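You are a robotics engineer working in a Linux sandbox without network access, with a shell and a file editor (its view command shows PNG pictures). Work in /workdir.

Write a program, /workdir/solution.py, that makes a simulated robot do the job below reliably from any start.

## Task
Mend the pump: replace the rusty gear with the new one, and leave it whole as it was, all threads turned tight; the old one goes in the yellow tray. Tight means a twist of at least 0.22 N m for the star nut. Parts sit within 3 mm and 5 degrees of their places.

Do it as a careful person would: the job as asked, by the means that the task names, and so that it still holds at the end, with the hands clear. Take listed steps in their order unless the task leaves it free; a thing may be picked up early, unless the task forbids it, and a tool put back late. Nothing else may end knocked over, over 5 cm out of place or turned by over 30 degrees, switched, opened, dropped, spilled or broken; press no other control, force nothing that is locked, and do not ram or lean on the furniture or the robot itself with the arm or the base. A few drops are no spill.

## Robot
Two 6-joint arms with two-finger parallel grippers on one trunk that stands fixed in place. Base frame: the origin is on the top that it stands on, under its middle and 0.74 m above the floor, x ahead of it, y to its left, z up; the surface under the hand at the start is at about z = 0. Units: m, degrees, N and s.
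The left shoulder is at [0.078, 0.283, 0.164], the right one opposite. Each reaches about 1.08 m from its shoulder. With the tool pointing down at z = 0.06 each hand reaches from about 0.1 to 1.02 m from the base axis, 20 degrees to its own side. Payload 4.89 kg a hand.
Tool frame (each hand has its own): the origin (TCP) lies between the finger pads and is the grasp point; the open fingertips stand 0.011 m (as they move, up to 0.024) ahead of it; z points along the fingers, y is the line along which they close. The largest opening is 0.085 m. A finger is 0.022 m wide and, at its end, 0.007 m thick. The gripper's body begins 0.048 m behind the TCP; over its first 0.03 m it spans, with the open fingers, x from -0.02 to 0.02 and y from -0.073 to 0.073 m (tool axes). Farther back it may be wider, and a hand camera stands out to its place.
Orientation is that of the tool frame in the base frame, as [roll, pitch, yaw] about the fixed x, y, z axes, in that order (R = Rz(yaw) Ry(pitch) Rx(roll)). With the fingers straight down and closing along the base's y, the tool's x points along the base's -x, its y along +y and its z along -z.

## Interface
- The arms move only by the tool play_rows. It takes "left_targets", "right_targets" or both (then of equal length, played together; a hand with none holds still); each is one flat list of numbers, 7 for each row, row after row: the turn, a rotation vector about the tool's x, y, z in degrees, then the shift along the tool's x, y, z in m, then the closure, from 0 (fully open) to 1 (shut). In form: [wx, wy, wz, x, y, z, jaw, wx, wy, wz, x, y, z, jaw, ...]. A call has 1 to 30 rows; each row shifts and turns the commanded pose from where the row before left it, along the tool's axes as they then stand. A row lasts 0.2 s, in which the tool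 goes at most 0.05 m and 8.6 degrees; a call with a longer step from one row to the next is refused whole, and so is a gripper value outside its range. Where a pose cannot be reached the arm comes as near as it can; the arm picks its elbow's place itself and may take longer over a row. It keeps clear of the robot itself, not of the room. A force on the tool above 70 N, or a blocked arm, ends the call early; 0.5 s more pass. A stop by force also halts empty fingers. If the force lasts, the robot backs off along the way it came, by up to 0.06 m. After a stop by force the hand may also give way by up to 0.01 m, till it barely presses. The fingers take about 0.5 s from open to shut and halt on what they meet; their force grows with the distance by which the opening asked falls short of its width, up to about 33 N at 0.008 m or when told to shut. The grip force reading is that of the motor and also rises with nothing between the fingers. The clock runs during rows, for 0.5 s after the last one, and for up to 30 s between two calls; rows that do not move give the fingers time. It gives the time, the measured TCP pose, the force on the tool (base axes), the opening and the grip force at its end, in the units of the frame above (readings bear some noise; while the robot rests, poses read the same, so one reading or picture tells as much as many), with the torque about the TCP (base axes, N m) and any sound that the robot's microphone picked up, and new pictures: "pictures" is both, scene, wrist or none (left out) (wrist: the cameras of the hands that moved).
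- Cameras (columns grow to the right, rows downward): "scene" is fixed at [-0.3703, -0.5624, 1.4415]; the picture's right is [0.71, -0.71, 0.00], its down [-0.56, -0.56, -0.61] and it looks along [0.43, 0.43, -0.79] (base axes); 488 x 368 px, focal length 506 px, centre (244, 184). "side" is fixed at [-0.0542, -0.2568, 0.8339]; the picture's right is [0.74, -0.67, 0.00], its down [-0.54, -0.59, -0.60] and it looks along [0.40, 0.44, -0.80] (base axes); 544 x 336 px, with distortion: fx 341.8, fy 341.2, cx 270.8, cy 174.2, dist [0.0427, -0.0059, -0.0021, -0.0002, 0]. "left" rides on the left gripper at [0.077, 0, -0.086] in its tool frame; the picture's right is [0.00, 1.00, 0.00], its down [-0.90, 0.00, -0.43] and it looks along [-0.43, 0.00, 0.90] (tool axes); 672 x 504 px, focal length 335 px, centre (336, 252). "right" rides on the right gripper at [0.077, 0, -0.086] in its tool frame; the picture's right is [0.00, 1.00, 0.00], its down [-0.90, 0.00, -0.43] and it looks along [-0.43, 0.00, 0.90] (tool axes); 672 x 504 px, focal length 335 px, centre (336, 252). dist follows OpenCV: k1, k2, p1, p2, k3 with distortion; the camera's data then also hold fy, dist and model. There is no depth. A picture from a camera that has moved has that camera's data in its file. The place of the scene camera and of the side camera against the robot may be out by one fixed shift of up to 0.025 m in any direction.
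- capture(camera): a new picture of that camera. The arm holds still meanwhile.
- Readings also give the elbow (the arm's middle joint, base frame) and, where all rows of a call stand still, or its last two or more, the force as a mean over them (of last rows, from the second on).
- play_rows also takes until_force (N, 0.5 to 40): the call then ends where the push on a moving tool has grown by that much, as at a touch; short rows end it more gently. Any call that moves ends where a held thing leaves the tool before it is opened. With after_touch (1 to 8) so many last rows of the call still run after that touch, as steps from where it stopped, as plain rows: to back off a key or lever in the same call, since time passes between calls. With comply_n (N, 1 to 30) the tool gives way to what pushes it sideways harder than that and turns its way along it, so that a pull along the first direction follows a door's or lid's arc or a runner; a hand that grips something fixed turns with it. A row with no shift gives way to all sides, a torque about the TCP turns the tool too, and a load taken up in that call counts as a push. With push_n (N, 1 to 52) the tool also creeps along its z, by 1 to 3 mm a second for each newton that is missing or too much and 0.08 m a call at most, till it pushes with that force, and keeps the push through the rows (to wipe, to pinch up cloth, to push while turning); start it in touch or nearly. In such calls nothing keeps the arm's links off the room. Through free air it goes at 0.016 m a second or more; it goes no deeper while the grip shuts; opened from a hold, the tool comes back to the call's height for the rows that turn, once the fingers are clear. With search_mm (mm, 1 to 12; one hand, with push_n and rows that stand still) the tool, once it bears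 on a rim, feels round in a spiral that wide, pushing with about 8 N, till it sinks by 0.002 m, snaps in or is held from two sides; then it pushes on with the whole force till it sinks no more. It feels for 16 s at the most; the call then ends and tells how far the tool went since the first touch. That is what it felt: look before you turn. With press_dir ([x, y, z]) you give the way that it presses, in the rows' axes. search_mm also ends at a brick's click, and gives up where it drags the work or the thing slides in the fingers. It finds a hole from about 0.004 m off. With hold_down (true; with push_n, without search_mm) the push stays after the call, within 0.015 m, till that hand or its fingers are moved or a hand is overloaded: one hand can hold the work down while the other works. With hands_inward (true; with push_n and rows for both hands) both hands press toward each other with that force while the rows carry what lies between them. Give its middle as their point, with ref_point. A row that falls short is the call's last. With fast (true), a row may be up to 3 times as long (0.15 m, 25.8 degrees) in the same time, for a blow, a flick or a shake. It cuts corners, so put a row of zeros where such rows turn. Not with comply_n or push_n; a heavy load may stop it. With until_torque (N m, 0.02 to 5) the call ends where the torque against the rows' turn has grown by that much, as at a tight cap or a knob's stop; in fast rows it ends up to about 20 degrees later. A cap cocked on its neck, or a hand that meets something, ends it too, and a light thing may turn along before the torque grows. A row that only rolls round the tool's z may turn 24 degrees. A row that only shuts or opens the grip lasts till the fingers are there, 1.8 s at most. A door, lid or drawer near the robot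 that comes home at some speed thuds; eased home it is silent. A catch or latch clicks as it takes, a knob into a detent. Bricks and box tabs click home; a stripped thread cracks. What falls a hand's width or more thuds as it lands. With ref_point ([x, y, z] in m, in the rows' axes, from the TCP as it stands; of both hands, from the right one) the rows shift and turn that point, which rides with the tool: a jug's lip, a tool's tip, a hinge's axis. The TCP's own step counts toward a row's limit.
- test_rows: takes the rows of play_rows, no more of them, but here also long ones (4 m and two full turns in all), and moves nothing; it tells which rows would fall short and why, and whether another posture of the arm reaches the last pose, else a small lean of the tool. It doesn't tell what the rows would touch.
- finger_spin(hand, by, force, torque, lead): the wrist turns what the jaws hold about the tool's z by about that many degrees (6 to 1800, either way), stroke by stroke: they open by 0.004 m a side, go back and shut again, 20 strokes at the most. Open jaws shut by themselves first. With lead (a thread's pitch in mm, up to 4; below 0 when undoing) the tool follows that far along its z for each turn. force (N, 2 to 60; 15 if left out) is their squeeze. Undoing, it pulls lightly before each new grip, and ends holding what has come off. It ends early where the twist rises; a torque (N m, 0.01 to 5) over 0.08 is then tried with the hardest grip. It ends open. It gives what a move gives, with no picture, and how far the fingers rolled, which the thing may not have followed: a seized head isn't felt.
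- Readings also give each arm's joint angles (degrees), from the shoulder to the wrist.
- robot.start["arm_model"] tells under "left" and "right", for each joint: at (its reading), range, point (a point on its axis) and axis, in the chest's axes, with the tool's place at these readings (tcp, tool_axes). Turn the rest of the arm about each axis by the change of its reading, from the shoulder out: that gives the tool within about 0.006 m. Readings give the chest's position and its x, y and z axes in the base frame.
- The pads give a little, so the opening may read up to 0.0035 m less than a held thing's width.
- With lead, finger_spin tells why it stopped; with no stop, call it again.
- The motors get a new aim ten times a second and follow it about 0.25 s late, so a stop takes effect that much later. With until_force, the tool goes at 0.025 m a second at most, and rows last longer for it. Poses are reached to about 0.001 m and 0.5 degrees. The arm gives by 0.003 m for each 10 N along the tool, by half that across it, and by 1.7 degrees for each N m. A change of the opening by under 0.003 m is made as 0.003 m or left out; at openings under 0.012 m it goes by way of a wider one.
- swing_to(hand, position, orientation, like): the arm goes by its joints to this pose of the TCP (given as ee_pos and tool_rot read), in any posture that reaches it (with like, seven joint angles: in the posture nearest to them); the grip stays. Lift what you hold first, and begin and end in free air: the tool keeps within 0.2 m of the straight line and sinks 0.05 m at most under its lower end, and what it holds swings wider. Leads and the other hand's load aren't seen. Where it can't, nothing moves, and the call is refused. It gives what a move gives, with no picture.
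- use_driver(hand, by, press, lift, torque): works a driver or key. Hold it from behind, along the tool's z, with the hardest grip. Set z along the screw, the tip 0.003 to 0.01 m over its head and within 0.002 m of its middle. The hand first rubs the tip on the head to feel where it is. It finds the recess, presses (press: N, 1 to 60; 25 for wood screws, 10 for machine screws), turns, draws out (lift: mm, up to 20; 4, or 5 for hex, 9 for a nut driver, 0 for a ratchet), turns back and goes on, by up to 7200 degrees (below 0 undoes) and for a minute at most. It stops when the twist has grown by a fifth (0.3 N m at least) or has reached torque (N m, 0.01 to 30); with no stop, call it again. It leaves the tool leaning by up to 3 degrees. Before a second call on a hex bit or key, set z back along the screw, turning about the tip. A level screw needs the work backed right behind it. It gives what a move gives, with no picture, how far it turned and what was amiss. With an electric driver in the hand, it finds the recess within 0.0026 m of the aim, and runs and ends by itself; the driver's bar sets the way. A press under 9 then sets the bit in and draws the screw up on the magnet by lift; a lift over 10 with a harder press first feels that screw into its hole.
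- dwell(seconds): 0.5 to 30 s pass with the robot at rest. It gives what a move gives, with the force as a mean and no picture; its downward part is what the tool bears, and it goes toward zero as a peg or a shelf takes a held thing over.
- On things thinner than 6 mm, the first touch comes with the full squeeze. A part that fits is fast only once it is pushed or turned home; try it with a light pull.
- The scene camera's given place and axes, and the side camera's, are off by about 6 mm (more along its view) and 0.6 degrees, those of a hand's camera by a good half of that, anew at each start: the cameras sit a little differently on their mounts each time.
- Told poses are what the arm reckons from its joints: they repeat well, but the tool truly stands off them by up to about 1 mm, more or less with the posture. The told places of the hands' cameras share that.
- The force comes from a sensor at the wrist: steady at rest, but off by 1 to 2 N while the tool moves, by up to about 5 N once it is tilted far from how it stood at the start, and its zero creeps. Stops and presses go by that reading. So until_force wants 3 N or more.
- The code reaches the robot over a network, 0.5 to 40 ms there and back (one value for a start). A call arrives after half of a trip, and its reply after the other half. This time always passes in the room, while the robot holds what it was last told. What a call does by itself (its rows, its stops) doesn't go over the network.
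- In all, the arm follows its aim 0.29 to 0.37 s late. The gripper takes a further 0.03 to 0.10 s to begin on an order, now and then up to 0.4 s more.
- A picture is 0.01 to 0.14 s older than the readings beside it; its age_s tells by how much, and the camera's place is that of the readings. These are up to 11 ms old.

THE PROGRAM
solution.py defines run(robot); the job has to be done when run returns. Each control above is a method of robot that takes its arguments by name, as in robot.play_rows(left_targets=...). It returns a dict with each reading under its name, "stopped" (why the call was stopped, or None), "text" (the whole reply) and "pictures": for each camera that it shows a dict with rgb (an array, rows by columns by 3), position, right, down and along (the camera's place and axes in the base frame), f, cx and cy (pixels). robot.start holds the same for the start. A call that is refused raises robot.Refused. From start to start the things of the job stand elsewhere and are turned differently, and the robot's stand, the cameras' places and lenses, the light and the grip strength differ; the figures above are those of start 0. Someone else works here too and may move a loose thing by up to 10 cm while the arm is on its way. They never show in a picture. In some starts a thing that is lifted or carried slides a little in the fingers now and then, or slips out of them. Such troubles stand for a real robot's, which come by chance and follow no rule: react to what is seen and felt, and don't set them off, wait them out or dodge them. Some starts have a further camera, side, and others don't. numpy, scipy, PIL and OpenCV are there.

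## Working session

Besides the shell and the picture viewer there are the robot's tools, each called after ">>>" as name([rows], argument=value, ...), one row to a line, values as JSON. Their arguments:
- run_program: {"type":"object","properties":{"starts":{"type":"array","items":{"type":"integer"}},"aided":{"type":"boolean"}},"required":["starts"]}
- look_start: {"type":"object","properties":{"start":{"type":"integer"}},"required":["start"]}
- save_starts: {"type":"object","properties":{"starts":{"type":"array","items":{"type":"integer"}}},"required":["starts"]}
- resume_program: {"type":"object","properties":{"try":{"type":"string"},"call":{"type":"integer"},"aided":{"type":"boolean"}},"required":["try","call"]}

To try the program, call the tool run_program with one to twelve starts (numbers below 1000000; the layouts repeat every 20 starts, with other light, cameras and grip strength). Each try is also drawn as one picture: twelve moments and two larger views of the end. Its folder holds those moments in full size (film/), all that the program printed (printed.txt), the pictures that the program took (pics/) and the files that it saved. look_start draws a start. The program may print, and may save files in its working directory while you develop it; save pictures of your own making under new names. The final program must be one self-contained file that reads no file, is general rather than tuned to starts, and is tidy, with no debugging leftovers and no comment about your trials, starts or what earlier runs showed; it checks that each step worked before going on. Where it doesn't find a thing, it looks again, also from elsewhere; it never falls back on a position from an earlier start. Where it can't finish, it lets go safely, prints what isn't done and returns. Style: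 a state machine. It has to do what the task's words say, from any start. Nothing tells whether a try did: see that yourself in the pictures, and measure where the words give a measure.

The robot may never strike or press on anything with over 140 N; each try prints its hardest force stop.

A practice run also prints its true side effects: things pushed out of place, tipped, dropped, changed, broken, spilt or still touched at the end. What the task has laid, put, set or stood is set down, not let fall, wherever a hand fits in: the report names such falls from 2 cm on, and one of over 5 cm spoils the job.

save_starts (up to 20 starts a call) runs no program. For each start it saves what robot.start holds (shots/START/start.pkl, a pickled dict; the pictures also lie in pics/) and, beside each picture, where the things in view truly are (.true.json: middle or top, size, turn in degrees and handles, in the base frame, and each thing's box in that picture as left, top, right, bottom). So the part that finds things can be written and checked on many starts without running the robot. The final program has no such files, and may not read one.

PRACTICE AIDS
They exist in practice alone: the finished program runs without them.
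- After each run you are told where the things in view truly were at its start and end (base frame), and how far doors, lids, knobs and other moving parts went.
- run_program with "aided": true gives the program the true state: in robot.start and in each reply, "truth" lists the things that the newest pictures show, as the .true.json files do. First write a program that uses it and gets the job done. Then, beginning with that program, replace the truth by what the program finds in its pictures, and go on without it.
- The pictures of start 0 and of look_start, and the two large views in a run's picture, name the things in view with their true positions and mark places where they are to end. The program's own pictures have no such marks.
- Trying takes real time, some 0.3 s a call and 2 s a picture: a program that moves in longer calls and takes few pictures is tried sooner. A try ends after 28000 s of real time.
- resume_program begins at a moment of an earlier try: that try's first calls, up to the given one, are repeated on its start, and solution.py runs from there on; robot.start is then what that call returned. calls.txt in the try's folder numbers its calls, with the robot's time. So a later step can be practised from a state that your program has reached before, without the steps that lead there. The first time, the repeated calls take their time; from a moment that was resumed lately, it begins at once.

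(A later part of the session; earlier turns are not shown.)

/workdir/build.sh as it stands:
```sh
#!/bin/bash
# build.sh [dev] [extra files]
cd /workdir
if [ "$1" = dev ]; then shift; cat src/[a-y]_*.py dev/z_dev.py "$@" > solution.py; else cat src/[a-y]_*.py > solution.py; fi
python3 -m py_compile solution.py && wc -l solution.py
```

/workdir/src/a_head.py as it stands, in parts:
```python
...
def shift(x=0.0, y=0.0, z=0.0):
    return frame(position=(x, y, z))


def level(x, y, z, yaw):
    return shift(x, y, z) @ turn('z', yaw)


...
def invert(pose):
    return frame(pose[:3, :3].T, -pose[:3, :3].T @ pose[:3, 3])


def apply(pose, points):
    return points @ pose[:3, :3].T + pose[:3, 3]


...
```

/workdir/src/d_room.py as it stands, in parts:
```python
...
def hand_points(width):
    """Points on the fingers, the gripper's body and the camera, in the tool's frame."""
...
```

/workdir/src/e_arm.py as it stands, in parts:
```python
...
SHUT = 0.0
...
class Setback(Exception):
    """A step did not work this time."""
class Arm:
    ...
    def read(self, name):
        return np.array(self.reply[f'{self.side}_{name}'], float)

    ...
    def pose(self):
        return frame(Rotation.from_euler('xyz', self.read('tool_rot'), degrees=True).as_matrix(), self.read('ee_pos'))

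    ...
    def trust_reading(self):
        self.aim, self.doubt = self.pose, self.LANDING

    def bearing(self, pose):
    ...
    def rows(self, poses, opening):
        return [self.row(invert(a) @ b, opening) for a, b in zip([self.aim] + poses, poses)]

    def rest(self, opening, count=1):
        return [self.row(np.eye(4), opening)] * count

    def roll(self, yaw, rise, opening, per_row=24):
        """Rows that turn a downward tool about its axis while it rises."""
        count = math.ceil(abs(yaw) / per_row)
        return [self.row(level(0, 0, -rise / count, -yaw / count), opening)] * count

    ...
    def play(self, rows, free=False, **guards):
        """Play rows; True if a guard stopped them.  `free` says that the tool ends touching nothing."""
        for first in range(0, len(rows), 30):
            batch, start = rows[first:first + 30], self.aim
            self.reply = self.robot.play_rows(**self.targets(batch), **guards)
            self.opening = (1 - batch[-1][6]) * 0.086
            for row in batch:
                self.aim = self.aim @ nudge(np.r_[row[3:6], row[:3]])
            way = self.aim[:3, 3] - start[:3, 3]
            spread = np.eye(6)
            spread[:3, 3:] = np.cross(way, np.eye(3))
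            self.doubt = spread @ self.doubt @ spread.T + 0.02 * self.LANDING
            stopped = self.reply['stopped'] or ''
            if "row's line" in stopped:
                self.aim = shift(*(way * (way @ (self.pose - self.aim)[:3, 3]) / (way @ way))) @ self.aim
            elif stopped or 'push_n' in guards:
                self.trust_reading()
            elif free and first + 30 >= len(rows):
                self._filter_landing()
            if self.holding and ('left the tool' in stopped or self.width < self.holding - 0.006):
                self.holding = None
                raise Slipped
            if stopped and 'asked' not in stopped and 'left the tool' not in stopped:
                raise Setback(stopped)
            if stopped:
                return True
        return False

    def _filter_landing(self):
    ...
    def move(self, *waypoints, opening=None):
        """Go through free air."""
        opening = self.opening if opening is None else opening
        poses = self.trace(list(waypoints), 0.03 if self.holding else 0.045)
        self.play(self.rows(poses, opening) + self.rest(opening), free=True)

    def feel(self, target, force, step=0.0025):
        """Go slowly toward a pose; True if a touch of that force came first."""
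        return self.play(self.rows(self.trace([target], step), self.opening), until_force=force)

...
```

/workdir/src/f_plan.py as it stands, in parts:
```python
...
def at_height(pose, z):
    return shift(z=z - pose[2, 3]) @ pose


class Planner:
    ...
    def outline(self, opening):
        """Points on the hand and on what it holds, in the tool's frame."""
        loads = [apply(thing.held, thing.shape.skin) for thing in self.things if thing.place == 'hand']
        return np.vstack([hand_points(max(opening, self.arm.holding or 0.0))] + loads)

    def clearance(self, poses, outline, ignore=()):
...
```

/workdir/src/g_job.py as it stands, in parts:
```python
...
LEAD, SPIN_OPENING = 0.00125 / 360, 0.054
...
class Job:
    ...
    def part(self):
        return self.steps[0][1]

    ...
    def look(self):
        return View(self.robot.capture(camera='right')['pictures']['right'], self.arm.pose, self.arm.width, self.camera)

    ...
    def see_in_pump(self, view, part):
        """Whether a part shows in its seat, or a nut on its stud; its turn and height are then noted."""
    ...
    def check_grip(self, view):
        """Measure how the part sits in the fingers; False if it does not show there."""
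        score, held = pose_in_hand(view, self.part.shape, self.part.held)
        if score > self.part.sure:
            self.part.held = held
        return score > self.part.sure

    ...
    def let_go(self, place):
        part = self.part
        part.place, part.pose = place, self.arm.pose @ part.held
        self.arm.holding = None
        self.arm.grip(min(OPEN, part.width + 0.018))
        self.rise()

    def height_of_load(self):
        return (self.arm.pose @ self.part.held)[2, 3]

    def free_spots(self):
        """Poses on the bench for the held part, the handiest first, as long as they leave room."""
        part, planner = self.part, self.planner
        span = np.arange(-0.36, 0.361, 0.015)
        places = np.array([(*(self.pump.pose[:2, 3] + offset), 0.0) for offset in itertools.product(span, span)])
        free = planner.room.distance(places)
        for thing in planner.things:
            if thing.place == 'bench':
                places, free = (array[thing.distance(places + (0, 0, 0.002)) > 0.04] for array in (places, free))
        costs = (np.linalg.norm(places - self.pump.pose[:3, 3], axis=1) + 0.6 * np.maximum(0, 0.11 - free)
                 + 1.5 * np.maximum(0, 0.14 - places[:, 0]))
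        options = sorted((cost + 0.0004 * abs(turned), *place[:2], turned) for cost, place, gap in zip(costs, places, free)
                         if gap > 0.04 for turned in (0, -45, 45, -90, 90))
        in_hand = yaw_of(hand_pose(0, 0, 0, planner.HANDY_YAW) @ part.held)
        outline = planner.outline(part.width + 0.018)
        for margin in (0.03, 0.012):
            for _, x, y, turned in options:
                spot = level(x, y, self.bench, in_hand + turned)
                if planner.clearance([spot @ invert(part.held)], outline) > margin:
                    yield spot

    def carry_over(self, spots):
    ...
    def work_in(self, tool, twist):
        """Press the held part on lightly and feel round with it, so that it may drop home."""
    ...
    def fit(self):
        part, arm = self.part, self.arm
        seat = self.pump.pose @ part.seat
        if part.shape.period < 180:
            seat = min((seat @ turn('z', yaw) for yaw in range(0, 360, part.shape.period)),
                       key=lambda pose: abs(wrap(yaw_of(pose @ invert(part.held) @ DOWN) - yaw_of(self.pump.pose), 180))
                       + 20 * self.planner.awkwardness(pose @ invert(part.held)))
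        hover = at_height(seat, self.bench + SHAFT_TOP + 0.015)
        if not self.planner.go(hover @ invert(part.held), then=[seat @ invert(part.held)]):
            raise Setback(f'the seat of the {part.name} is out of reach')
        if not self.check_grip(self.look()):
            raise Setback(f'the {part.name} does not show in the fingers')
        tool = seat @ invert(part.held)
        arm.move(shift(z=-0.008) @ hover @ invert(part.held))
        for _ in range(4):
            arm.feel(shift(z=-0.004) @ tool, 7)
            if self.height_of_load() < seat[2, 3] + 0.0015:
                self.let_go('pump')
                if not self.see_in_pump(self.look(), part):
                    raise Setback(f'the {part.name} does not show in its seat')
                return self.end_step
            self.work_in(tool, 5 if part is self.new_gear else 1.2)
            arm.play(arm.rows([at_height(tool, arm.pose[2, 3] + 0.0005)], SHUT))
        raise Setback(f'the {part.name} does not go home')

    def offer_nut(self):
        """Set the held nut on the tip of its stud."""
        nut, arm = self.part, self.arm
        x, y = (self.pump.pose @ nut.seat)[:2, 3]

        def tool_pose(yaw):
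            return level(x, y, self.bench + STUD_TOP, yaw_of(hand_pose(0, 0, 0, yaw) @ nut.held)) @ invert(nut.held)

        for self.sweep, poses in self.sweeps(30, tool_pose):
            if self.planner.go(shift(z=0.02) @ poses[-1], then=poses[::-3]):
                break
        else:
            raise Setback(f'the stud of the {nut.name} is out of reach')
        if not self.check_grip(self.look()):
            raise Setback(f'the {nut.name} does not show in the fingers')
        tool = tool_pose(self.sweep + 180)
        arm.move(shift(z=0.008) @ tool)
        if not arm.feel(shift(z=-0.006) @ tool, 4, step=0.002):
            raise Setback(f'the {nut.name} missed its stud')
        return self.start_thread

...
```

```bash
cd /workdir; grep -v "^    play [0-9]* *\[" runs/013_start1/log.txt | cut -c1-200 | head -190
```

```text
== make_room ('take off', 'front star nut')  clock 0 real 5 cpu 3 call 0
== survey ('take off', 'front star nut')  clock 9 real 14 cpu 3 call 2
  look 1 [440.2 -30.2 410.1  90.1  15. ] w 85.3
  look 2 [ 240.3 -100.1  410.    90.1   19.8] w 85.3
  look 3 [200.2 140.5 409.6  90.1   5.1] w 85.3
  look 4 [420.5 140.2 410.   90.1   0.1] w 85.3
== measure_pump ('take off', 'front star nut')  clock 28 real 74 cpu 21 call 14
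  look 5 [144.8 185.3 186.   90.1  25.6] w 85.3
  look 6 [ 145.1  153.8  179.7 -150.1    0.1] w 85.3
  look 7 [145.1 153.7 179.6 150.    0.1] w 85.3
  look 8 [145.1 153.7 179.2  29.8   0.1] w 85.3
  look 9 [145.1 153.7 180.   90.    0.2] w 85.3
== find ('take off', 'front star nut')  clock 56 real 121 cpu 28 call 29
  look 10 [144.7  99.1 160.3  90.    0.2] w 85.3
    see_in_pump front star nut True [144.7  98.8  77.7 -89.8   0. ] 0.83 true [0.145, 0.099, 0.089] -90.0 0
== reach_for_nut ('take off', 'front star nut')  clock 65 real 134 cpu 29 call 32
    play 7 {'until_force': 5} [144.7  99.  111.1  30.    0.1] e [ 0.   0.2 -0.3] F [ 0.1 -0.4  0.4] Mz 0.02 w 53.2  
== unscrew ('take off', 'front star nut')  clock 71 real 142 cpu 29 call 35
== lift ('take off', 'front star nut')  clock 165 real 316 cpu 30 call 68
    play 3 {'until_force': 25} [ 144.7   99.1  137.6 -149.8    0. ] e [0.  0.3 1.5] F [ 0.2 -0.7 -0.5] Mz -0.03 w 35.6  
== park ('take off', 'front star nut')  clock 166 real 319 cpu 30 call 69
  look 11 [190.   15.3  97.2  90.    0.2] w 35.6
    in hand 0.82 [  0.1   0.4 -35.7  -0.    0.1] -> [  0.7   0.2 -31.3  -0.    0.2]
    play 11 {'until_force': 4} [189.9  14.5  43.   90.1   0.2] e [0.  0.3 0. ] F [ 0.1 -0.5 -0.2] Mz 0.02 w 35.6  
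    play 10 {'until_force': 4} [190.1  14.7  30.4  90.1   0.1] e [ 0.2  0.5 -0. ] F [-0.2 -0.4  0.8] Mz 0.01 w 35.6 row 9 (right hand): the force on the tool changed by as much as  
  look 12 [190.   14.2 135.1  90.1   0.1] w 53.6
    shows_at front star nut True [189.9  14.9  -0.3  90.2   0. ] 0.89 true [0.19, 0.015, 0.011] 150.0 0
    sight front star nut True [189.9  14.9  -0.3  90.2   0. ] 0.89 true [0.19, 0.015, 0.011] 150.0 0
== find ('take off', 'rear star nut')  clock 179 real 345 cpu 30 call 77
  look 13 [144.7 200.6 160.6  90.1   0.1] w 84.4
    see_in_pump rear star nut True [144.5 200.8  77.7 -30.    0. ] 0.81 true [0.145, 0.201, 0.089] -90.0 0
== reach_for_nut ('take off', 'rear star nut')  clock 182 real 351 cpu 31 call 80
    play 7 {'until_force': 5} [145.2 200.6 118.8  30.1   0.2] e [ 0.7 -0.2  0.1] F [ 0.1 -0.7  0. ] Mz 0.02 w 53.2  
== unscrew ('take off', 'rear star nut')  clock 188 real 358 cpu 31 call 83
== lift ('take off', 'rear star nut')  clock 285 real 548 cpu 32 call 118
    play 3 {'until_force': 25} [ 144.7  200.8  139.5 -150.2    0.2] e [0.2 0.  3.2] F [ 0.  -0.7 -0.8] Mz -0.03 w 35.6  
== park ('take off', 'rear star nut')  clock 286 real 550 cpu 32 call 119
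  look 14 [159.7 314.3  98.9 135.2   0.3] w 35.6
    in hand 0.77 [  0.1   0.  -36.4   0.    0.2] -> [  0.2   0.1 -36.4  -0.2   0.2]
    play 10 {'until_force': 4} [160.  314.6  49.  135.2   0.2] e [0.  0.  0.9] F [-0.1 -0.8  0. ] Mz 0.02 w 35.6  
    play 10 {'until_force': 4} [159.9 314.6  35.9 135.2   0.3] e [-0.1  0.   0. ] F [-0.1 -0.6  1.1] Mz 0.00 w 35.6 row 9 (right hand): the force on the tool changed by as much as  
  look 15 [160.  314.7 135.2 135.2   0.3] w 53.6
    shows_at rear star nut True [159.8 314.6  -0.3 135.1   0. ] 0.90 true [0.16, 0.315, 0.011] 15.0 0
    sight rear star nut True [159.8 314.6  -0.3 135.1   0. ] 0.90 true [0.16, 0.315, 0.011] 15.0 0
== find ('take off', 'cover')  clock 299 real 576 cpu 33 call 127
  look 16 [144.3 150.  160.5  90.    0.1] w 84.4
    see_in_pump cover True [144.6 149.7  59.7 -89.9   0. ] 0.86 true [0.145, 0.15, 0.069] -90.0 0
== reach ('take off', 'cover')  clock 302 real 581 cpu 33 call 130
== grasp ('take off', 'cover')  clock 303 real 583 cpu 33 call 132
    play 13 {'until_force': 5} [144.3 150.1  81.5  90.    0.1] e [-0.3  0.4 -0.1] F [-0.1 -0.8  0.4] Mz 0.00 w 81.6  
== lift ('take off', 'cover')  clock 308 real 593 cpu 33 call 134
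    play 9 {'until_force': 25} [144.  149.7 123.8  90.    0. ] e [-0.6 -0.  -0.2] F [ 0.4 -1.1 -3.5] Mz -0.03 w 58.0  
== park ('take off', 'cover')  clock 311 real 600 cpu 33 call 135
  look 17 [294.4 -90.5  82.2  90.    0. ] w 58.0
    in hand 0.90 [  -0.5   -0.3  -22.1 -179.9    0. ] -> [  -0.2    0.1  -22.3 -180.     0.2]
    play 10 {'until_force': 4} [295.1 -90.5  34.6  90.    0. ] e [ 0.3 -0.5  0.6] F [ 0.  -0.9 -3. ] Mz -0.01 w 58.0  
    play 10 {'until_force': 4} [295.3 -90.1  21.8  90.    0. ] e [ 0.5 -0.1  0. ] F [ 0.1 -1.  -2.2] Mz -0.01 w 58.0 row 9 (right hand): the force on the tool changed by as much as  
  look 18 [295.  -90.2 128.3  90.    0.5] w 75.6
    shows_at cover True [295.1 -90.5  -0.5 -89.9   0. ] 0.94 true [0.296, -0.091, 0.009] -90.0 0
    sight cover True [295.1 -90.5  -0.5 -89.9   0. ] 0.94 true [0.296, -0.091, 0.009] -90.0 0
== find ('take off', 'bearing plate')  clock 324 real 631 cpu 36 call 143
  look 19 [144.6 150.  159.6  90.    0.2] w 84.8
    see_in_pump bearing plate True [144.6 149.7  49.7 -89.8   0. ] 0.72 true [0.144, 0.15, 0.055] -90.0 0
== reach ('take off', 'bearing plate')  clock 328 real 636 cpu 37 call 146
== grasp ('take off', 'bearing plate')  clock 329 real 638 cpu 37 call 148
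    play 13 {'until_force': 5} [144.5 149.7  69.1  90.    0.2] e [-0.1 -0.  -1.3] F [ 0.1 -1.4  0.4] Mz 0.01 w 81.6  
== lift ('take off', 'bearing plate')  clock 334 real 646 cpu 37 call 150
    play 11 {'until_force': 25} [144.3 149.8 122.   90.    0.2] e [-0.3  0.1 -0.8] F [ 0.  -1.6 -5.8] Mz -0.03 w 58.0  
== park ('take off', 'bearing plate')  clock 337 real 652 cpu 37 call 151
  look 20 [ 24.5 255.   78.2  90.    0.2] w 58.0
    in hand 0.83 [   0.1   -0.1  -19.5 -179.8    0.2] -> [ -0.1   0.  -19.5 180.    0.2]
    play 10 {'until_force': 4} [ 24.7 254.   30.4  90.    0.2] e [ 0.  -0.9 -0.8] F [-0.2 -1.  -5.4] Mz 0.02 w 58.0  
    play 10 {'until_force': 4} [ 24.6 254.   19.7  90.    0.2] e [-0.1 -0.9 -0. ] F [-0.3 -0.9 -5.1] Mz 0.00 w 58.0 row 8 (right hand): the force on the tool changed by as much as  
  look 21 [ 24.7 254.3 128.4  90.    0.2] w 75.6
    shows_at bearing plate True [ 24.5 253.8  -0.6 -89.8   0. ] 0.97 true [0.025, 0.254, 0.005] -90.0 0
    sight bearing plate True [ 24.5 253.8  -0.6 -89.8   0. ] 0.97 true [0.025, 0.254, 0.005] -90.0 0
== find ('discard', 'rusty gear')  clock 350 real 680 cpu 40 call 159
  look 22 [144.4 131.4 159.7  90.    0.2] w 84.8
    see_in_pump rusty gear True [144.6 131.7  29.7 -74.9   0. ] 0.54 true [0.144, 0.132, 0.05] -75.0 0
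== reach ('discard', 'rusty gear')  clock 352 real 684 cpu 40 call 162
== grasp ('discard', 'rusty gear')  clock 354 real 687 cpu 40 call 164
    play 13 {'until_force': 5} [144.6 131.8  76.9  90.    0.2] e [-0.   0.1  0.3] F [-0.1 -1.2  0.4] Mz 0.01 w 41.3  
== lift ('discard', 'rusty gear')  clock 359 real 694 cpu 40 call 166
    play 15 {'until_force': 25} [144.4 132.2 148.2  90.    0.2] e [-0.2  0.5 -0.7] F [-0.3 -1.2 -1.9] Mz -0.03 w 18.0  
== discard ('discard', 'rusty gear')  clock 363 real 701 cpu 40 call 167
  look 23 [ 164.7 -169.8  110.4   90.     0.2] w 18.0
    shows_at tray True [ 164.9 -210.1   -0.7   90.1    0. ] 0.91 true [0.165, -0.21, 0.013] -90.0 0
    sight tray True [ 164.9 -210.1   -0.7   90.1    0. ] 0.91 true [0.165, -0.21, 0.013] -90.0 0
    in hand 0.69 [   0.1    0.   -47.2 -164.9    0.2] -> [   0.3    0.2  -47.2 -164.9    0.2]
    play 10 {'until_force': 4} [ 164.7 -169.7   62.7   90.     0.2] e [-0.3  0.3 -0.3] F [-0.3 -1.4 -1.1] Mz 0.01 w 18.0  
    play 10 {'until_force': 4} [ 164.9 -170.4   50.5   90.     0.2] e [-0.1 -0.4  0. ] F [ 0.1 -0.5  0.5] Mz 0.02 w 18.0 row 8 (right hand): the force on the tool changed by as much as  
  look 24 [ 165.3 -170.4  137.1   90.     0.1] w 36.0
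    shows_at tray True [ 164.9 -209.8   -0.9   90.1    0. ] 0.98 true [0.165, -0.21, 0.013] -90.0 0
    sight tray True [ 164.9 -209.8   -0.9   90.1    0. ] 0.98 true [0.165, -0.21, 0.013] -90.0 0
    shows_at rusty gear True [ 165.  -170.6    3.8  -74.9    0. ] 0.70 true [0.164, -0.171, 0.024] -75.0 0
    sight rusty gear True [ 165.  -170.6    3.8  -74.9    0. ] 0.70 true [0.164, -0.171, 0.024] -75.0 0
== read_teeth ('fit', 'new gear')  clock 374 real 723 cpu 41 call 175
  look 25 [144.4 167.9 149.3  90.    0.2] w 84.0
== find ('fit', 'new gear')  clock 377 real 729 cpu 41 call 178
  look 26 [172.4 -60.4 170.6  90.    0.2] w 84.0
    shows_at new gear False [172.5 -60.   -0.3  18.9   0. ] 0.15 true [0.175, -0.064, 0.02] 48.0 0
    sight new gear True [174.4 -64.   -0.3  18.1   0. ] 0.86 true [0.175, -0.064, 0.02] 48.0 0
== reach ('fit', 'new gear')  clock 380 real 735 cpu 42 call 181
== grasp ('fit', 'new gear')  clock 383 real 738 cpu 42 call 183
  look 27 [174.8 -64.4  97.2  78.2   0.2] w 41.3
    shows_at new gear True [174.2 -63.8  -0.4  18.1   0. ] 0.82 true [0.175, -0.064, 0.02] 48.0 0
    play 12 {'until_force': 5} [174.5 -63.7  47.   78.2   0.2] e [0.3 0.1 0.5] F [-0.1 -1.1  0. ] Mz 0.02 w 41.3  
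  look 28 [174.5 -63.7  47.   78.2   0.2] w 41.3
    shows_at new gear True [174.3 -63.8  -0.3  18.    0. ] 0.79 true [0.175, -0.064, 0.02] 48.0 0
  look 29 [174.4 -63.8  47.1  78.2   0.2] w 18.0
    shows_at new gear True [174.2 -64.   -0.2  17.9   0. ] 0.55 true [0.175, -0.064, 0.02] 48.0 0
== lift ('fit', 'new gear')  clock 389 real 750 cpu 42 call 189
== fit ('fit', 'new gear')  clock 389 real 750 cpu 42 call 189
  look 30 [144.7 131.7 158.4  75.3   0.2] w 18.0
    in hand 0.61 [ -0.    0.1 -47.3 -60.3   0.2] -> [ -0.1   0.1 -47.3 -60.2   0.2]
    play 31 {'until_force': 7} [144.6 132.2  81.1  74.8   0.2] e [-0.2  0.2 -0. ] F [ 0.  -0.7 -1.4] Mz 0.00 w 17.6 row 30 (right hand): the force on the tool changed by as much as 
    play 26 {'push_n': 6} [144.9 132.1  80.8  75.2   0.1] e [0. 0. 0.] F [-0.1 -2.4  5.5] Mz 0.02 w 17.6  
    play 4 {'until_force': 7} [144.8 131.9  80.8  74.6   0.3] e [ 0.  -0.1  0. ] F [ 0.2  0.1 -1.8] Mz 0.00 w 17.6 row 3 (right hand): the force on the tool changed by as much as  
    play 26 {'push_n': 6} [144.5 132.   80.8  75.1   0. ] e [0. 0. 0.] F [-0.1 -1.3  3.5] Mz 0.03 w 17.6  
    play 4 {'until_force': 7} [144.8 131.9  80.8  75.1   0.3] e [ 0.  -0.1  0. ] F [ 0.1 -0.1 -1.8] Mz 0.00 w 17.6 row 4 (right hand): the force on the tool changed by as much as  
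    play 26 {'push_n': 6} [144.9 131.9  80.7  75.    0.4] e [0. 0. 0.] F [-1.2  1.2  5.1] Mz 0.00 w 17.6  
    play 4 {'until_force': 7} [144.8 132.   80.7  75.    0.4] e [0. 0. 0.] F [ 0.2  0.1 -1.5] Mz -0.02 w 17.6 row 3 (right hand): the force on the tool changed by as much as  
    play 26 {'push_n': 6} [144.7 131.8  80.6  75.2   0.1] e [0. 0. 0.] F [0.4 1.3 2.5] Mz -0.01 w 17.6  
!!  Setback the new gear does not go home [144.7 132.   80.7 128.3 179.8]
== recover ('fit', 'new gear')  clock 431 real 839 cpu 43 call 205
  look 31 [159.4 -45.7 107.3  89.4   0.6] w 17.6
    in hand 0.79 [ -0.1   0.1 -47.3 -60.2   0.2] -> [  0.2   0.2 -50.8 -57.4   1.2]
    play 9 {'until_force': 4} [159.8 -44.9  62.3  87.1   1.2] e [ 0.1 -0.4 -0.1] F [ 0.4 -0.7 -1.1] Mz 0.00 w 17.6  
    play 10 {'until_force': 4} [159.8 -44.6  50.9  87.1   1.2] e [ 0.1 -0.1  0. ] F [ 0.3 -1.2 -1.2] Mz 0.01 w 17.6 row 8 (right hand): the force on the tool changed by as much as  
== read_teeth ('fit', 'new gear')  clock 443 real 860 cpu 44 call 213
  look 32 [144.3 167.6 149.8  90.    0.2] w 84.4
== find ('fit', 'new gear')  clock 445 real 865 cpu 44 call 216
  look 33 [159.3 -45.3 169.9  90.    0.2] w 84.4
    shows_at new gear True [160.  -45.3  -0.3  29.8   0. ] 0.86 true [0.16, -0.045, 0.02] 60.0 0
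    sight new gear True [160.  -45.3  -0.3  29.8   0. ] 0.86 true [0.16, -0.045, 0.02] 60.0 0
== reach ('fit', 'new gear')  clock 448 real 870 cpu 44 call 219
== grasp ('fit', 'new gear')  clock 450 real 872 cpu 44 call 221
  look 34 [159.6 -45.6  96.8  89.9   0.2] w 42.0
    shows_at new gear True [159.8 -45.2  -0.4  29.6   0. ] 0.85 true [0.16, -0.045, 0.02] 60.0 0
    play 12 {'until_force': 5} [159.7 -45.2  46.3  89.4   0.2] e [-0.1  0.  -0.3] F [-0.2 -0.8  0.2] Mz 0.00 w 41.6  
  look 35 [159.7 -45.2  46.3  89.4   0.2] w 41.6
    shows_at new gear True [159.8 -45.2  -0.4  29.7   0. ] 0.80 true [0.16, -0.045, 0.02] 60.0 0
  look 36 [159.7 -45.2  46.6  89.4   0.2] w 18.0
    shows_at new gear True [159.6 -45.2  -0.2  29.5   0. ] 0.51 true [0.16, -0.045, 0.02] 60.0 0
== lift ('fit', 'new gear')  clock 456 real 883 cpu 45 call 227
== fit ('fit', 'new gear')  clock 456 real 883 cpu 45 call 227
  look 37 [144.8 132.3 157.   76.8   0.1] w 18.0
    in hand 0.53 [  0.2   0.1 -46.8 -59.9   0.2] -> [ -0.5   0.  -45.9 -60.1   0.2]
    play 31 {'until_force': 7} [144.8 132.2  76.6  76.8   0. ] e [ 0.  -0.1 -0. ] F [ 0.3 -1.  -1.2] Mz 0.01 w 18.0 row 30 (right hand): the force on the tool changed by as much as 
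  look 38 [144.6 131.9 137.3  76.8   0.1] w 36.0
    see_in_pump new gear True [144.6 131.7  29.8 -72.8   0. ] 0.71 true [0.145, 0.132, 0.05] 47.0 0
== find ('fit', 'bearing plate')  clock 470 real 909 cpu 46 call 235
  look 39 [ 24.3 253.8 169.4  89.8   0.1] w 36.0
    shows_at bearing plate True [ 25.  253.8  -0.8 -89.9   0. ] 0.97 true [0.025, 0.254, 0.005] -90.0 0
    sight bearing plate True [ 25.  253.8  -0.8 -89.9   0. ] 0.97 true [0.025, 0.254, 0.005] -90.0 0
== reach ('fit', 'bearing plate')  clock 472 real 914 cpu 46 call 238
== grasp ('fit', 'bearing plate')  clock 474 real 916 cpu 46 call 240
  look 40 [ 25.  253.5  69.6  89.8   0.1] w 81.2
    shows_at bearing plate True [ 24.7 254.1  -0.8 -89.9   0.1] 0.97 true [0.025, 0.254, 0.005] -90.0 0
    play 12 {'until_force': 5} [ 24.4 254.   19.8  89.8   0.1] e [-0.3 -0.1 -0.2] F [ 0.2 -1.2  0.1] Mz 0.00 w 81.2  
  look 41 [ 24.4 254.   19.8  89.8   0.1] w 81.2
    shows_at bearing plate True [ 24.5 254.2  -0.5 -89.9   0.2] 0.93 true [0.025, 0.254, 0.005] -90.0 0
  look 42 [ 24.3 253.9  19.9  90.1   0.1] w 58.0
    shows_at bearing plate True [ 24.2 254.   -0.5 -89.9   0.2] 0.93 true [0.025, 0.254, 0.005] -90.0 0
== lift ('fit', 'bearing plate')  clock 481 real 930 cpu 47 call 246
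== fit ('fit', 'bearing plate')  clock 481 real 930 cpu 47 call 246
  look 43 [145.1 149.7 130.1  90.1   0.1] w 58.0
    in hand 0.91 [  0.1   0.1 -20.4 180.    0.2] -> [  0.2   0.1 -20.4 180.    0.2]
    play 23 {'until_force': 7} [145.  149.5  69.8  90.1   0.1] e [ 0.2 -0.2 -0. ] F [ 0.2 -1.3 -4.7] Mz -0.01 w 58.0 row 23 (right hand): the force on the tool changed by as much as 
  look 44 [144.8 149.5 128.8  90.1   0.1] w 75.6
    see_in_pump bearing plate True [144.6 149.7  49.7 -89.9   0. ] 0.72 true [0.145, 0.15, 0.055] -90.0 0
== find ('fit', 'cover')  clock 493 real 951 cpu 47 call 254
  look 45 [295.  -91.  170.2  90.1   0.1] w 75.6
    shows_at cover True [295.3 -90.8  -0.5 -90.    0. ] 0.94 true [0.296, -0.091, 0.009] -90.0 0
    sight cover True [295.3 -90.8  -0.5 -90.    0. ] 0.94 true [0.296, -0.091, 0.009] -90.0 0
== reach ('fit', 'cover')  clock 496 real 955 cpu 47 call 257
== grasp ('fit', 'cover')  clock 498 real 957 cpu 47 call 259
  look 46 [295.4 -91.4  71.3  90.1   0.1] w 81.6
    shows_at cover True [295.3 -90.5  -0.4 -90.    0. ] 0.94 true [0.296, -0.091, 0.009] -90.0 0
    play 12 {'until_force': 5} [295.4 -90.7  22.   90.1   0.1] e [ 0.1 -0.2  0.5] F [ 0.1 -0.7  0.6] Mz 0.00 w 81.6  
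  look 47 [295.4 -90.7  22.   90.1   0.1] w 81.6
    shows_at cover True [295.3 -90.7  -0.3 -90.    0. ] 0.92 true [0.296, -0.091, 0.009] -90.0 0
  look 48 [295.1 -90.7  22.   90.2   0.2] w 58.0
    shows_at cover True [294.9 -90.6  -0.2 -89.8   0.1] 0.92 true [0.295, -0.091, 0.009] -90.0 0
== lift ('fit', 'cover')  clock 505 real 968 cpu 48 call 265
== fit ('fit', 'cover')  clock 505 real 968 cpu 48 call 265
  look 49 [145.5 149.8 133.9  90.2   0.2] w 58.0
    in hand 0.90 [   0.1    0.1  -22.2 -180.     0.2] -> [   0.     0.1  -22.2 -179.9    0.2]
    play 19 {'until_force': 7} [144.6 149.4  82.1  90.2   0.2] e [-0.2 -0.3 -0. ] F [-0.1 -0.5 -2.8] Mz 0.02 w 58.0 row 19 (right hand): the force on the tool changed by as much as 
  look 50 [144.4 148.8 128.6  90.2   0.2] w 75.6
```

```bash
cd /workdir; L=runs/013_start1/log.txt; sed -n '/== unscrew (.take off., .front/,/== park/p' $L | cut -c1-130 | awk 'NR<6 || NR>18'; sed -n '/== unscrew (.take off., .rear/,/== park/p' $L | cut -c1-130 | awk 'NR<6 || NR>24';  sed -n '/== find (.fit., .front/,$p' $L | cut -c1-180 | head -48
```

```text
== unscrew ('take off', 'front star nut')  clock 71 real 142 cpu 29 call 35
    play 5  [144.8  98.9 111.3  30.3   0.2] e [ 0.1  0.1 -0.1] F [-0.2 -0.1  0.6] Mz -0.02 w 35.6  
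    play 8  [ 144.4   98.9  111.7 -149.6    0.2] e [-0.3  0.1 -0.3] F [-1.  -4.4  1.7] Mz -0.04 w 35.6  
    play 12  [144.9  98.7 112.   30.2   0.1] e [ 0.2 -0.1  0. ] F [ 0.1 -0.1  0.5] Mz -0.01 w 35.6  
    play 8  [ 144.4   98.6  112.5 -149.8    0.2] e [-0.3 -0.2 -0.1] F [-4.3 -3.3  1.3] Mz -0.05 w 35.6  
    play 1  [ 144.7   98.7  117.  -149.7    0.2] e [ 0.  -0.1 -0.2] F [-1.2 -5.2 -3.1] Mz 0.03 w 35.6  
    play 12  [144.9  99.  117.3  30.2   0.1] e [0.2 0.2 0.9] F [ 0.  -0.5  0.2] Mz -0.06 w 35.6  
    play 8  [ 144.3   98.8  118.  -149.6    0.1] e [-0.4  0.   1. ] F [-0.7 -4.9  1.6] Mz -0.05 w 35.6  
    play 3  [ 144.3   98.8  118.1 -149.6    0.1] e [-0.4  0.  -3.4] F [  0.4  -2.9 -13.3] Mz 0.03 w 35.6  
    play 1  [ 144.3   98.8  118.1 -149.6    0.1] e [-0.4  0.   0.1] F [-0.8 -5.  -5.8] Mz 0.02 w 35.6  
    play 12  [144.8  99.  118.2  30.    0.1] e [0.1 0.2 1.2] F [-0.1 -0.4  0.3] Mz -0.03 w 35.6  
    play 8  [ 144.4   98.8  118.6 -149.7    0.2] e [-0.3  0.   1. ] F [-0.4 -3.9  0.6] Mz -0.03 w 35.6  
    play 3  [ 144.5   98.8  118.6 -149.7    0.2] e [-0.2  0.  -3.5] F [ -0.1  -3.  -13.7] Mz 0.04 w 35.6  
    play 1  [ 144.5   98.8  118.6 -149.8    0.2] e [-0.2  0.   0. ] F [-0.7 -5.3 -6.3] Mz 0.04 w 35.6  
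    play 12  [145.2  99.2 119.   30.1   0.2] e [0.5 0.4 1.4] F [ 0.6 -1.1  0.5] Mz 0.02 w 35.6  
    play 8  [ 144.2   98.5  119.7 -149.6    0.2] e [-0.5 -0.3  1.5] F [-4.1 -4.1  1.3] Mz -0.05 w 35.6  
    play 3  [ 144.2   98.5  119.7 -149.5    0.2] e [-0.5 -0.3 -3.5] F [ -2.7   0.  -11.7] Mz -0.03 w 35.6  
    play 1  [ 144.2   98.5  119.7 -149.5    0.2] e [-0.5 -0.3  0. ] F [-3.6 -2.  -3.9] Mz -0.04 w 35.6  
    play 12  [144.7  98.9 119.7  30.1   0. ] e [0.  0.1 1.5] F [ 0.  -0.9  0.1] Mz 0.01 w 35.6  
    play 8  [ 144.6   99.2  120.9 -149.8    0.1] e [-0.1  0.4  2. ] F [-0.6 -3.1 -0.7] Mz 0.00 w 35.6  
    play 3  [ 145.    99.3  126.  -149.8    0. ] e [0.3 0.5 1.6] F [-0.1 -0.5 -0.7] Mz -0.02 w 35.6  
== lift ('take off', 'front star nut')  clock 165 real 316 cpu 30 call 68
    play 3 {'until_force': 25} [ 144.7   99.1  137.6 -149.8    0. ] e [0.  0.3 1.5] F [ 0.2 -0.7 -0.5] Mz -0.03 w 35.6  
== park ('take off', 'front star nut')  clock 166 real 319 cpu 30 call 69
== unscrew ('take off', 'rear star nut')  clock 188 real 358 cpu 31 call 83
    play 5  [144.9 201.  119.2  30.1   0.2] e [0.4 0.2 0.5] F [-0.2 -0.6  0.2] Mz 0.00 w 35.6  
    play 8  [ 144.6  201.   119.7 -150.     0.2] e [0.1 0.2 0.4] F [ 0.  -0.6  0. ] Mz -0.04 w 35.6  
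    play 12  [144.8 201.  118.7  29.9   0.1] e [0.3 0.2 0. ] F [-0.2 -0.6 -0.2] Mz 0.00 w 35.6  
    play 8  [ 144.7  200.8  119.5 -150.1    0.1] e [0.2 0.  0.2] F [-0.3 -0.9  0.1] Mz -0.05 w 35.6  
    play 1  [ 144.8  200.8  121.3 -150.2    0.1] e [0.3 0.  0. ] F [-0.2 -0.3 -6.3] Mz -0.01 w 35.6  
    play 12  [144.7 201.1 120.5  30.    0.3] e [0.2 0.3 1.8] F [-0.5 -0.5  0.3] Mz 0.01 w 35.6  
    play 8  [ 144.8  200.8  121.3 -150.2    0.2] e [0.3 0.  2. ] F [ 0.2 -0.8  0. ] Mz -0.05 w 35.6  
    play 3  [ 144.8  200.8  121.4 -150.2    0.2] e [ 0.3  0.  -3.4] F [  1.2   3.  -14.2] Mz -0.03 w 35.6  
    play 1  [ 144.8  200.8  121.4 -150.2    0.2] e [0.3 0.  0.1] F [ 0.5  0.1 -6.4] Mz -0.03 w 35.6  
    play 12  [145.  200.9 121.6  30.    0.1] e [0.5 0.1 2.9] F [-0.2 -1.9  2.5] Mz -0.03 w 35.6  
    play 8  [ 144.6  200.7  122.1 -150.2    0.1] e [ 0.1 -0.1  2.8] F [-0.6 -0.9  1.5] Mz -0.06 w 35.6  
    play 3  [ 144.6  200.7  122.1 -150.2    0.1] e [ 0.1 -0.1 -3.5] F [  1.1   3.7 -12.5] Mz -0.03 w 35.6  
    play 1  [ 144.6  200.7  122.1 -150.2    0.1] e [ 0.1 -0.1  0. ] F [ 0.6  1.5 -5.8] Mz -0.03 w 35.6  
    play 12  [144.6 200.9 121.3  29.9   0.3] e [0.1 0.1 2.5] F [-0.3 -0.6  1.3] Mz -0.01 w 35.6  
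    play 8  [ 144.7  200.9  122.1 -150.1    0.2] e [0.2 0.1 2.6] F [ 0.  -0.7 -0.1] Mz 0.00 w 35.6  
    play 3  [ 144.7  200.9  127.7 -150.2    0.2] e [0.2 0.1 2.1] F [-0.3 -0.6 -0.8] Mz -0.01 w 35.6  
== lift ('take off', 'rear star nut')  clock 285 real 548 cpu 32 call 118
    play 3 {'until_force': 25} [ 144.7  200.8  139.5 -150.2    0.2] e [0.2 0.  3.2] F [ 0.  -0.7 -0.8] Mz -0.03 w 35.6  
== park ('take off', 'rear star nut')  clock 286 real 550 cpu 32 call 119
== find ('fit', 'front star nut')  clock 517 real 990 cpu 49 call 273
    play 7  [189.6  14.7 170.1  90.1   0.1] e [-0.2 -0.2  0.1] F [-0.3 -0.5  0. ] Mz -0.02 w 75.6  
  look 51 [189.6  14.7 170.1  90.1   0.1] w 75.6
    shows_at front star nut True [189.8  14.8  -0.3  90.    0. ] 0.89 true [0.19, 0.015, 0.011] 150.0 0
    sight front star nut True [189.8  14.8  -0.3  90.    0. ] 0.89 true [0.19, 0.015, 0.011] 150.0 0
== reach ('fit', 'front star nut')  clock 520 real 994 cpu 49 call 276
    play 3  [189.8  14.1  83.5  90.1   0.1] e [ 0.  -0.6  0.1] F [ 0.  -0.7  0.5] Mz 0.01 w 59.6  
== grasp ('fit', 'front star nut')  clock 521 real 996 cpu 49 call 278
  look 52 [189.8  14.1  83.5  90.1   0.1] w 59.6
    shows_at front star nut True [189.9  14.7  -0.4  90.1   0. ] 0.88 true [0.19, 0.015, 0.011] 150.0 0
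    play 2  [189.7  14.1  78.5  90.1   0.1] e [-0.2 -0.5  0.2] F [ 0.  -0.9  0.5] Mz 0.00 w 59.6  
    play 12 {'until_force': 5} [189.5  14.5  32.3  90.1   0.1] e [-0.4 -0.2 -1. ] F [-0.4 -1.1  0.2] Mz 0.02 w 59.6  
  look 53 [189.5  14.5  32.3  90.1   0.1] w 59.6
    shows_at front star nut True [189.6  14.9  -0.6  90.2   0. ] 0.89 true [0.19, 0.015, 0.011] 150.0 0
    play 1  [189.4  14.5  32.3  90.1   0.1] e [-0.5 -0.2 -1. ] F [-0.1 -1.2  0.4] Mz 0.02 w 35.6  
  look 54 [189.4  14.5  32.3  90.1   0.1] w 35.6
    shows_at front star nut True [189.3  14.9  -0.7  90.1   0. ] 0.81 true [0.19, 0.015, 0.011] 150.0 1
== lift ('fit', 'front star nut')  clock 528 real 1008 cpu 50 call 284
== offer_nut ('fit', 'front star nut')  clock 528 real 1008 cpu 50 call 284
    play 21  [ 145.4   98.4  139.  -150.3    0.2] e [ 0.3 -0.5 -0.6] F [ 0.1 -0.9 -0.4] Mz 0.01 w 35.6  
  look 55 [ 145.4   98.4  139.  -150.3    0.2] w 35.6
    in hand 0.85 [  0.5   0.1 -33.   -0.    0.1] -> [  0.6   0.  -33.   -0.1   0.1]
    play 2  [ 145.5   98.6  127.2 -150.3    0.2] e [ 0.3 -0.4 -0.4] F [ 0.1 -1.1 -0.1] Mz 0.03 w 35.6  
    play 7 {'until_force': 4} [ 144.9   98.8  118.  -149.9    0.1] e [-0.2 -0.2  0. ] F [ 0.  -1.   0.7] Mz 0.03 w 35.6 row 7 (right hand): the force on the tool changed by as much
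== start_thread ('fit', 'front star nut')  clock 536 real 1025 cpu 50 call 289
    play 24  [144.7  98.6 117.6  29.9   0.2] e [0.5 0.1 1.7] F [3.1 0.9 3.7] Mz 0.04 w 35.6  
    play 3  [144.7  98.6 117.6  29.8   0.2] e [ 0.5  0.1 -3.5] F [ 4.   4.7 -8.5] Mz -0.01 w 35.6  
    play 1  [144.7  98.6 117.6  29.8   0.2] e [ 0.5  0.1 -0. ] F [ 4.3  4.6 -3.6] Mz 0.04 w 35.6  
    play 1  [144.7  98.6 117.6  29.8   0.2] e [ 0.5  0.1 -0. ] F [ 0.1 -0.7  0.4] Mz 0.00 w 53.6  
    play 2  [143.9  98.6 135.2  29.8   0.2] e [-0.2  0.1  0.4] F [ 0.2 -1.1 -0.3] Mz -0.05 w 53.6  
== find ('tighten', 'front star nut')  clock 546 real 1041 cpu 50 call 294
    play 11  [144.6  98.1 160.5  90.1   0.2] e [-0.6 -0.6  0.4] F [ 0.2 -0.8 -0.3] Mz -0.02 w 84.4  
  look 56 [144.6  98.1 160.5  90.1   0.2] w 84.4
    see_in_pump front star nut True [144.7  98.8  84.  -30.    0. ] 0.77 true [0.145, 0.099, 0.096] 90.0 0
== reach_for_nut ('tighten', 'front star nut')  clock 549 real 1046 cpu 51 call 297
    play 19  [ 144.8   98.8  143.2 -150.     0. ] e [0.1 0.  0.4] F [ 0.3 -1.1  0.3] Mz 0.01 w 53.6  
    play 7 {'until_force': 5} [ 144.9   99.   118.3 -150.     0. ] e [0.2 0.2 0.6] F [ 0.1 -0.6  0.4] Mz 0.01 w 53.6  
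== run_down ('tighten', 'front star nut')  clock 557 real 1056 cpu 51 call 300
Traceback (most recent call last):
  File "solution.py", line 1454, in g
    return f(self)
  File "solution.py", line 1369, in run_down
    self.regrip(self.sweep + 180)
    ~~~~~~~~~~~^^^^^^^^^^^^^^^^^^
  File "solution.py", line 1078, in regrip
    + arm.roll(yaw - heading, 0, SPIN_OPENING) + arm.rest(SPIN_OPENING) + arm.rest(SHUT))
      ~~~~~~~~^^^^^^^^^^^^^^^^^^^^^^^^^^^^^^^^
  File "solution.py", line 691, in roll
```

```bash
cd /workdir; python3 - <<'E'
p='src/e_arm.py'; s=open(p).read()
s=s.replace("""        count = math.ceil(abs(yaw) / per_row)
""","""        count = max(1, math.ceil(abs(yaw) / per_row))
""")
s=s.replace("""                self._filter_landing()
""","""                self._filter_landing()
            elif np.linalg.norm((self.pose - self.aim)[:3, 3]) > 0.0014:
                self.doubt[:3, :3] += 5 * self.LANDING[:3, :3]
""")
s=s.replace("self.aim, self.doubt = self.pose, self.LANDING\n","self.aim, self.doubt = self.pose, self.LANDING.copy()\n")
open(p,'w').write(s)
p='src/g_job.py'; s=open(p).read()
s=s.replace("""                 + arm.roll(yaw - heading, 0, SPIN_OPENING) + arm.rest(SPIN_OPENING) + arm.rest(SHUT))
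""","""                 + arm.roll(yaw - heading, 0, SPIN_OPENING), free=True)
        arm.play(arm.rows([self.part.tool_pose(yaw)], SPIN_OPENING) + arm.rest(SHUT))
""")
s=s.replace("""        outline = planner.outline(part.width + 0.018)
        for margin in (0.03, 0.012):
            for _, x, y, turned in options:
                spot = level(x, y, self.bench, in_hand + turned)
                if planner.clearance([spot @ invert(part.held)], outline) > margin:
                    yield spot
""","""        load, hand = apply(part.held, part.shape.skin), hand_points(part.width + 0.024)
        for margin in (0.032, 0.015):
            for _, x, y, turned in options:
                spot = level(x, y, self.bench, in_hand + turned)
                tool = [spot @ invert(part.held)]
                if planner.clearance(tool, load) > margin and planner.clearance(tool, hand) > margin / 2:
                    yield spot
""")
s=s.replace("""        tool = seat @ invert(part.held)
        arm.move(shift(z=-0.008) @ hover @ invert(part.held))
        for _ in range(4):
            arm.feel(shift(z=-0.004) @ tool, 7)
            if self.height_of_load() < seat[2, 3] + 0.0015:
                self.let_go('pump')
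                if not self.see_in_pump(self.look(), part):
                    raise Setback(f'the {part.name} does not show in its seat')
                return self.end_step
            self.work_in(tool, 5 if part is self.new_gear else 1.2)
            arm.play(arm.rows([at_height(tool, arm.pose[2, 3] + 0.0005)], SHUT))
        raise Setback(f'the {part.name} does not go home')
""","""        arm.move(shift(z=-0.008) @ hover @ invert(part.held))
        for attempt in range(6):
            if not arm.feel(shift(z=-0.009) @ seat @ invert(part.held), 7):
                raise Setback(f'the {part.name} met no seat')
            if self.height_of_load() > seat[2, 3] + 0.005:
                self.check_grip(self.look())
            if self.height_of_load() < seat[2, 3] + 0.005:
                self.let_go('pump')
                if not self.see_in_pump(self.look(), part):
                    raise Setback(f'the {part.name} does not show in its seat')
                return self.end_step
            tool = seat @ invert(part.held)
            if attempt % 2:
                self.work_in(tool, 5 if part is self.new_gear else 1.2)
            arm.move(at_height(tool, arm.pose[2, 3] + 0.003))
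        raise Setback(f'the {part.name} does not go home')
""")
s=s.replace("if not arm.feel(shift(z=-0.006) @ tool, 4, step=0.002):","if not arm.feel(shift(z=-0.009) @ tool, 4, step=0.002):")
open(p,'w').write(s)
E
python3 dev/t10.py | cut -c1-3,58-; ./build.sh dev
```

```text
10 5.4s [array([151., -85., -90.]), array([151., 185., -90.]), array([226., 230., -45.]), array([226., 365., -45.])]
12 2.3s [array([150.,  15., -90.]), array([240.,  15., -90.]), array([225., 345., -90.]), array([ 90., 255., -90.])]
13 2.6s [array([155., 205., -90.]), array([200., -35., -90.]), array([ 305.,  -50., -135.]), array([245., 295., -90.])]
14 4.1s [array([155., 205., -90.]), array([155.,  -5., -90.]), array([230., 295., -90.]), array([  95.,  265., -135.])]
18 5.0s [array([156.,  -5., -90.]), array([291., -35., -90.]), array([126., 250., -90.]), array([381., -65., -90.])]
0 [.0s [array([155., 205., -90.]), array([155.,  -5., -90.]), array([245., 295., -90.]), array([ 110., -125.,  -90.])]
4 [.5s [array([155.,  -5., -90.]), array([155., 205., -90.]), array([245., 295., -90.]), array([ 170., -125.,  -90.])]
5 [.0s [array([155., 205., -90.]), array([140.,  10., -45.]), array([245., 295., -90.]), array([  95.,  265., -135.])]
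6 [.4s [array([175., 130., -90.]), array([ 190.,   55., -135.]), array([ 235.,  250., -135.]), array([160., -35., -45.])]
7 [.2s [array([235.,  -5., -90.]), array([205., 235., -90.]), array([ 145.,  -80., -135.]), array([ 100.,  265., -135.])]
8 [.0s [array([175., 150., -90.]), array([190., 240., -90.]), array([235., -30., -90.]), array([280., 345., -90.])]
9 [.7s [array([240.,  15., -90.]), array([150.,  15., -90.]), array([ 90., 255., -90.]), array([225., 465., -90.])]
1 [.7s [array([190.,  15., -90.]), array([250., -30., -90.]), array([ 25., 225., -90.]), array([ 325.,  -75., -135.])]
17 2.3s [array([235.,  45., -90.]), array([ 250.,  135., -135.]), array([160., -30., -45.]), array([295., -60., -90.])]
2 [.8s [array([150.,  15., -90.]), array([240.,  15., -90.]), array([330., -30., -90.]), array([ 90., 255., -90.])]
1508 solution.py
```

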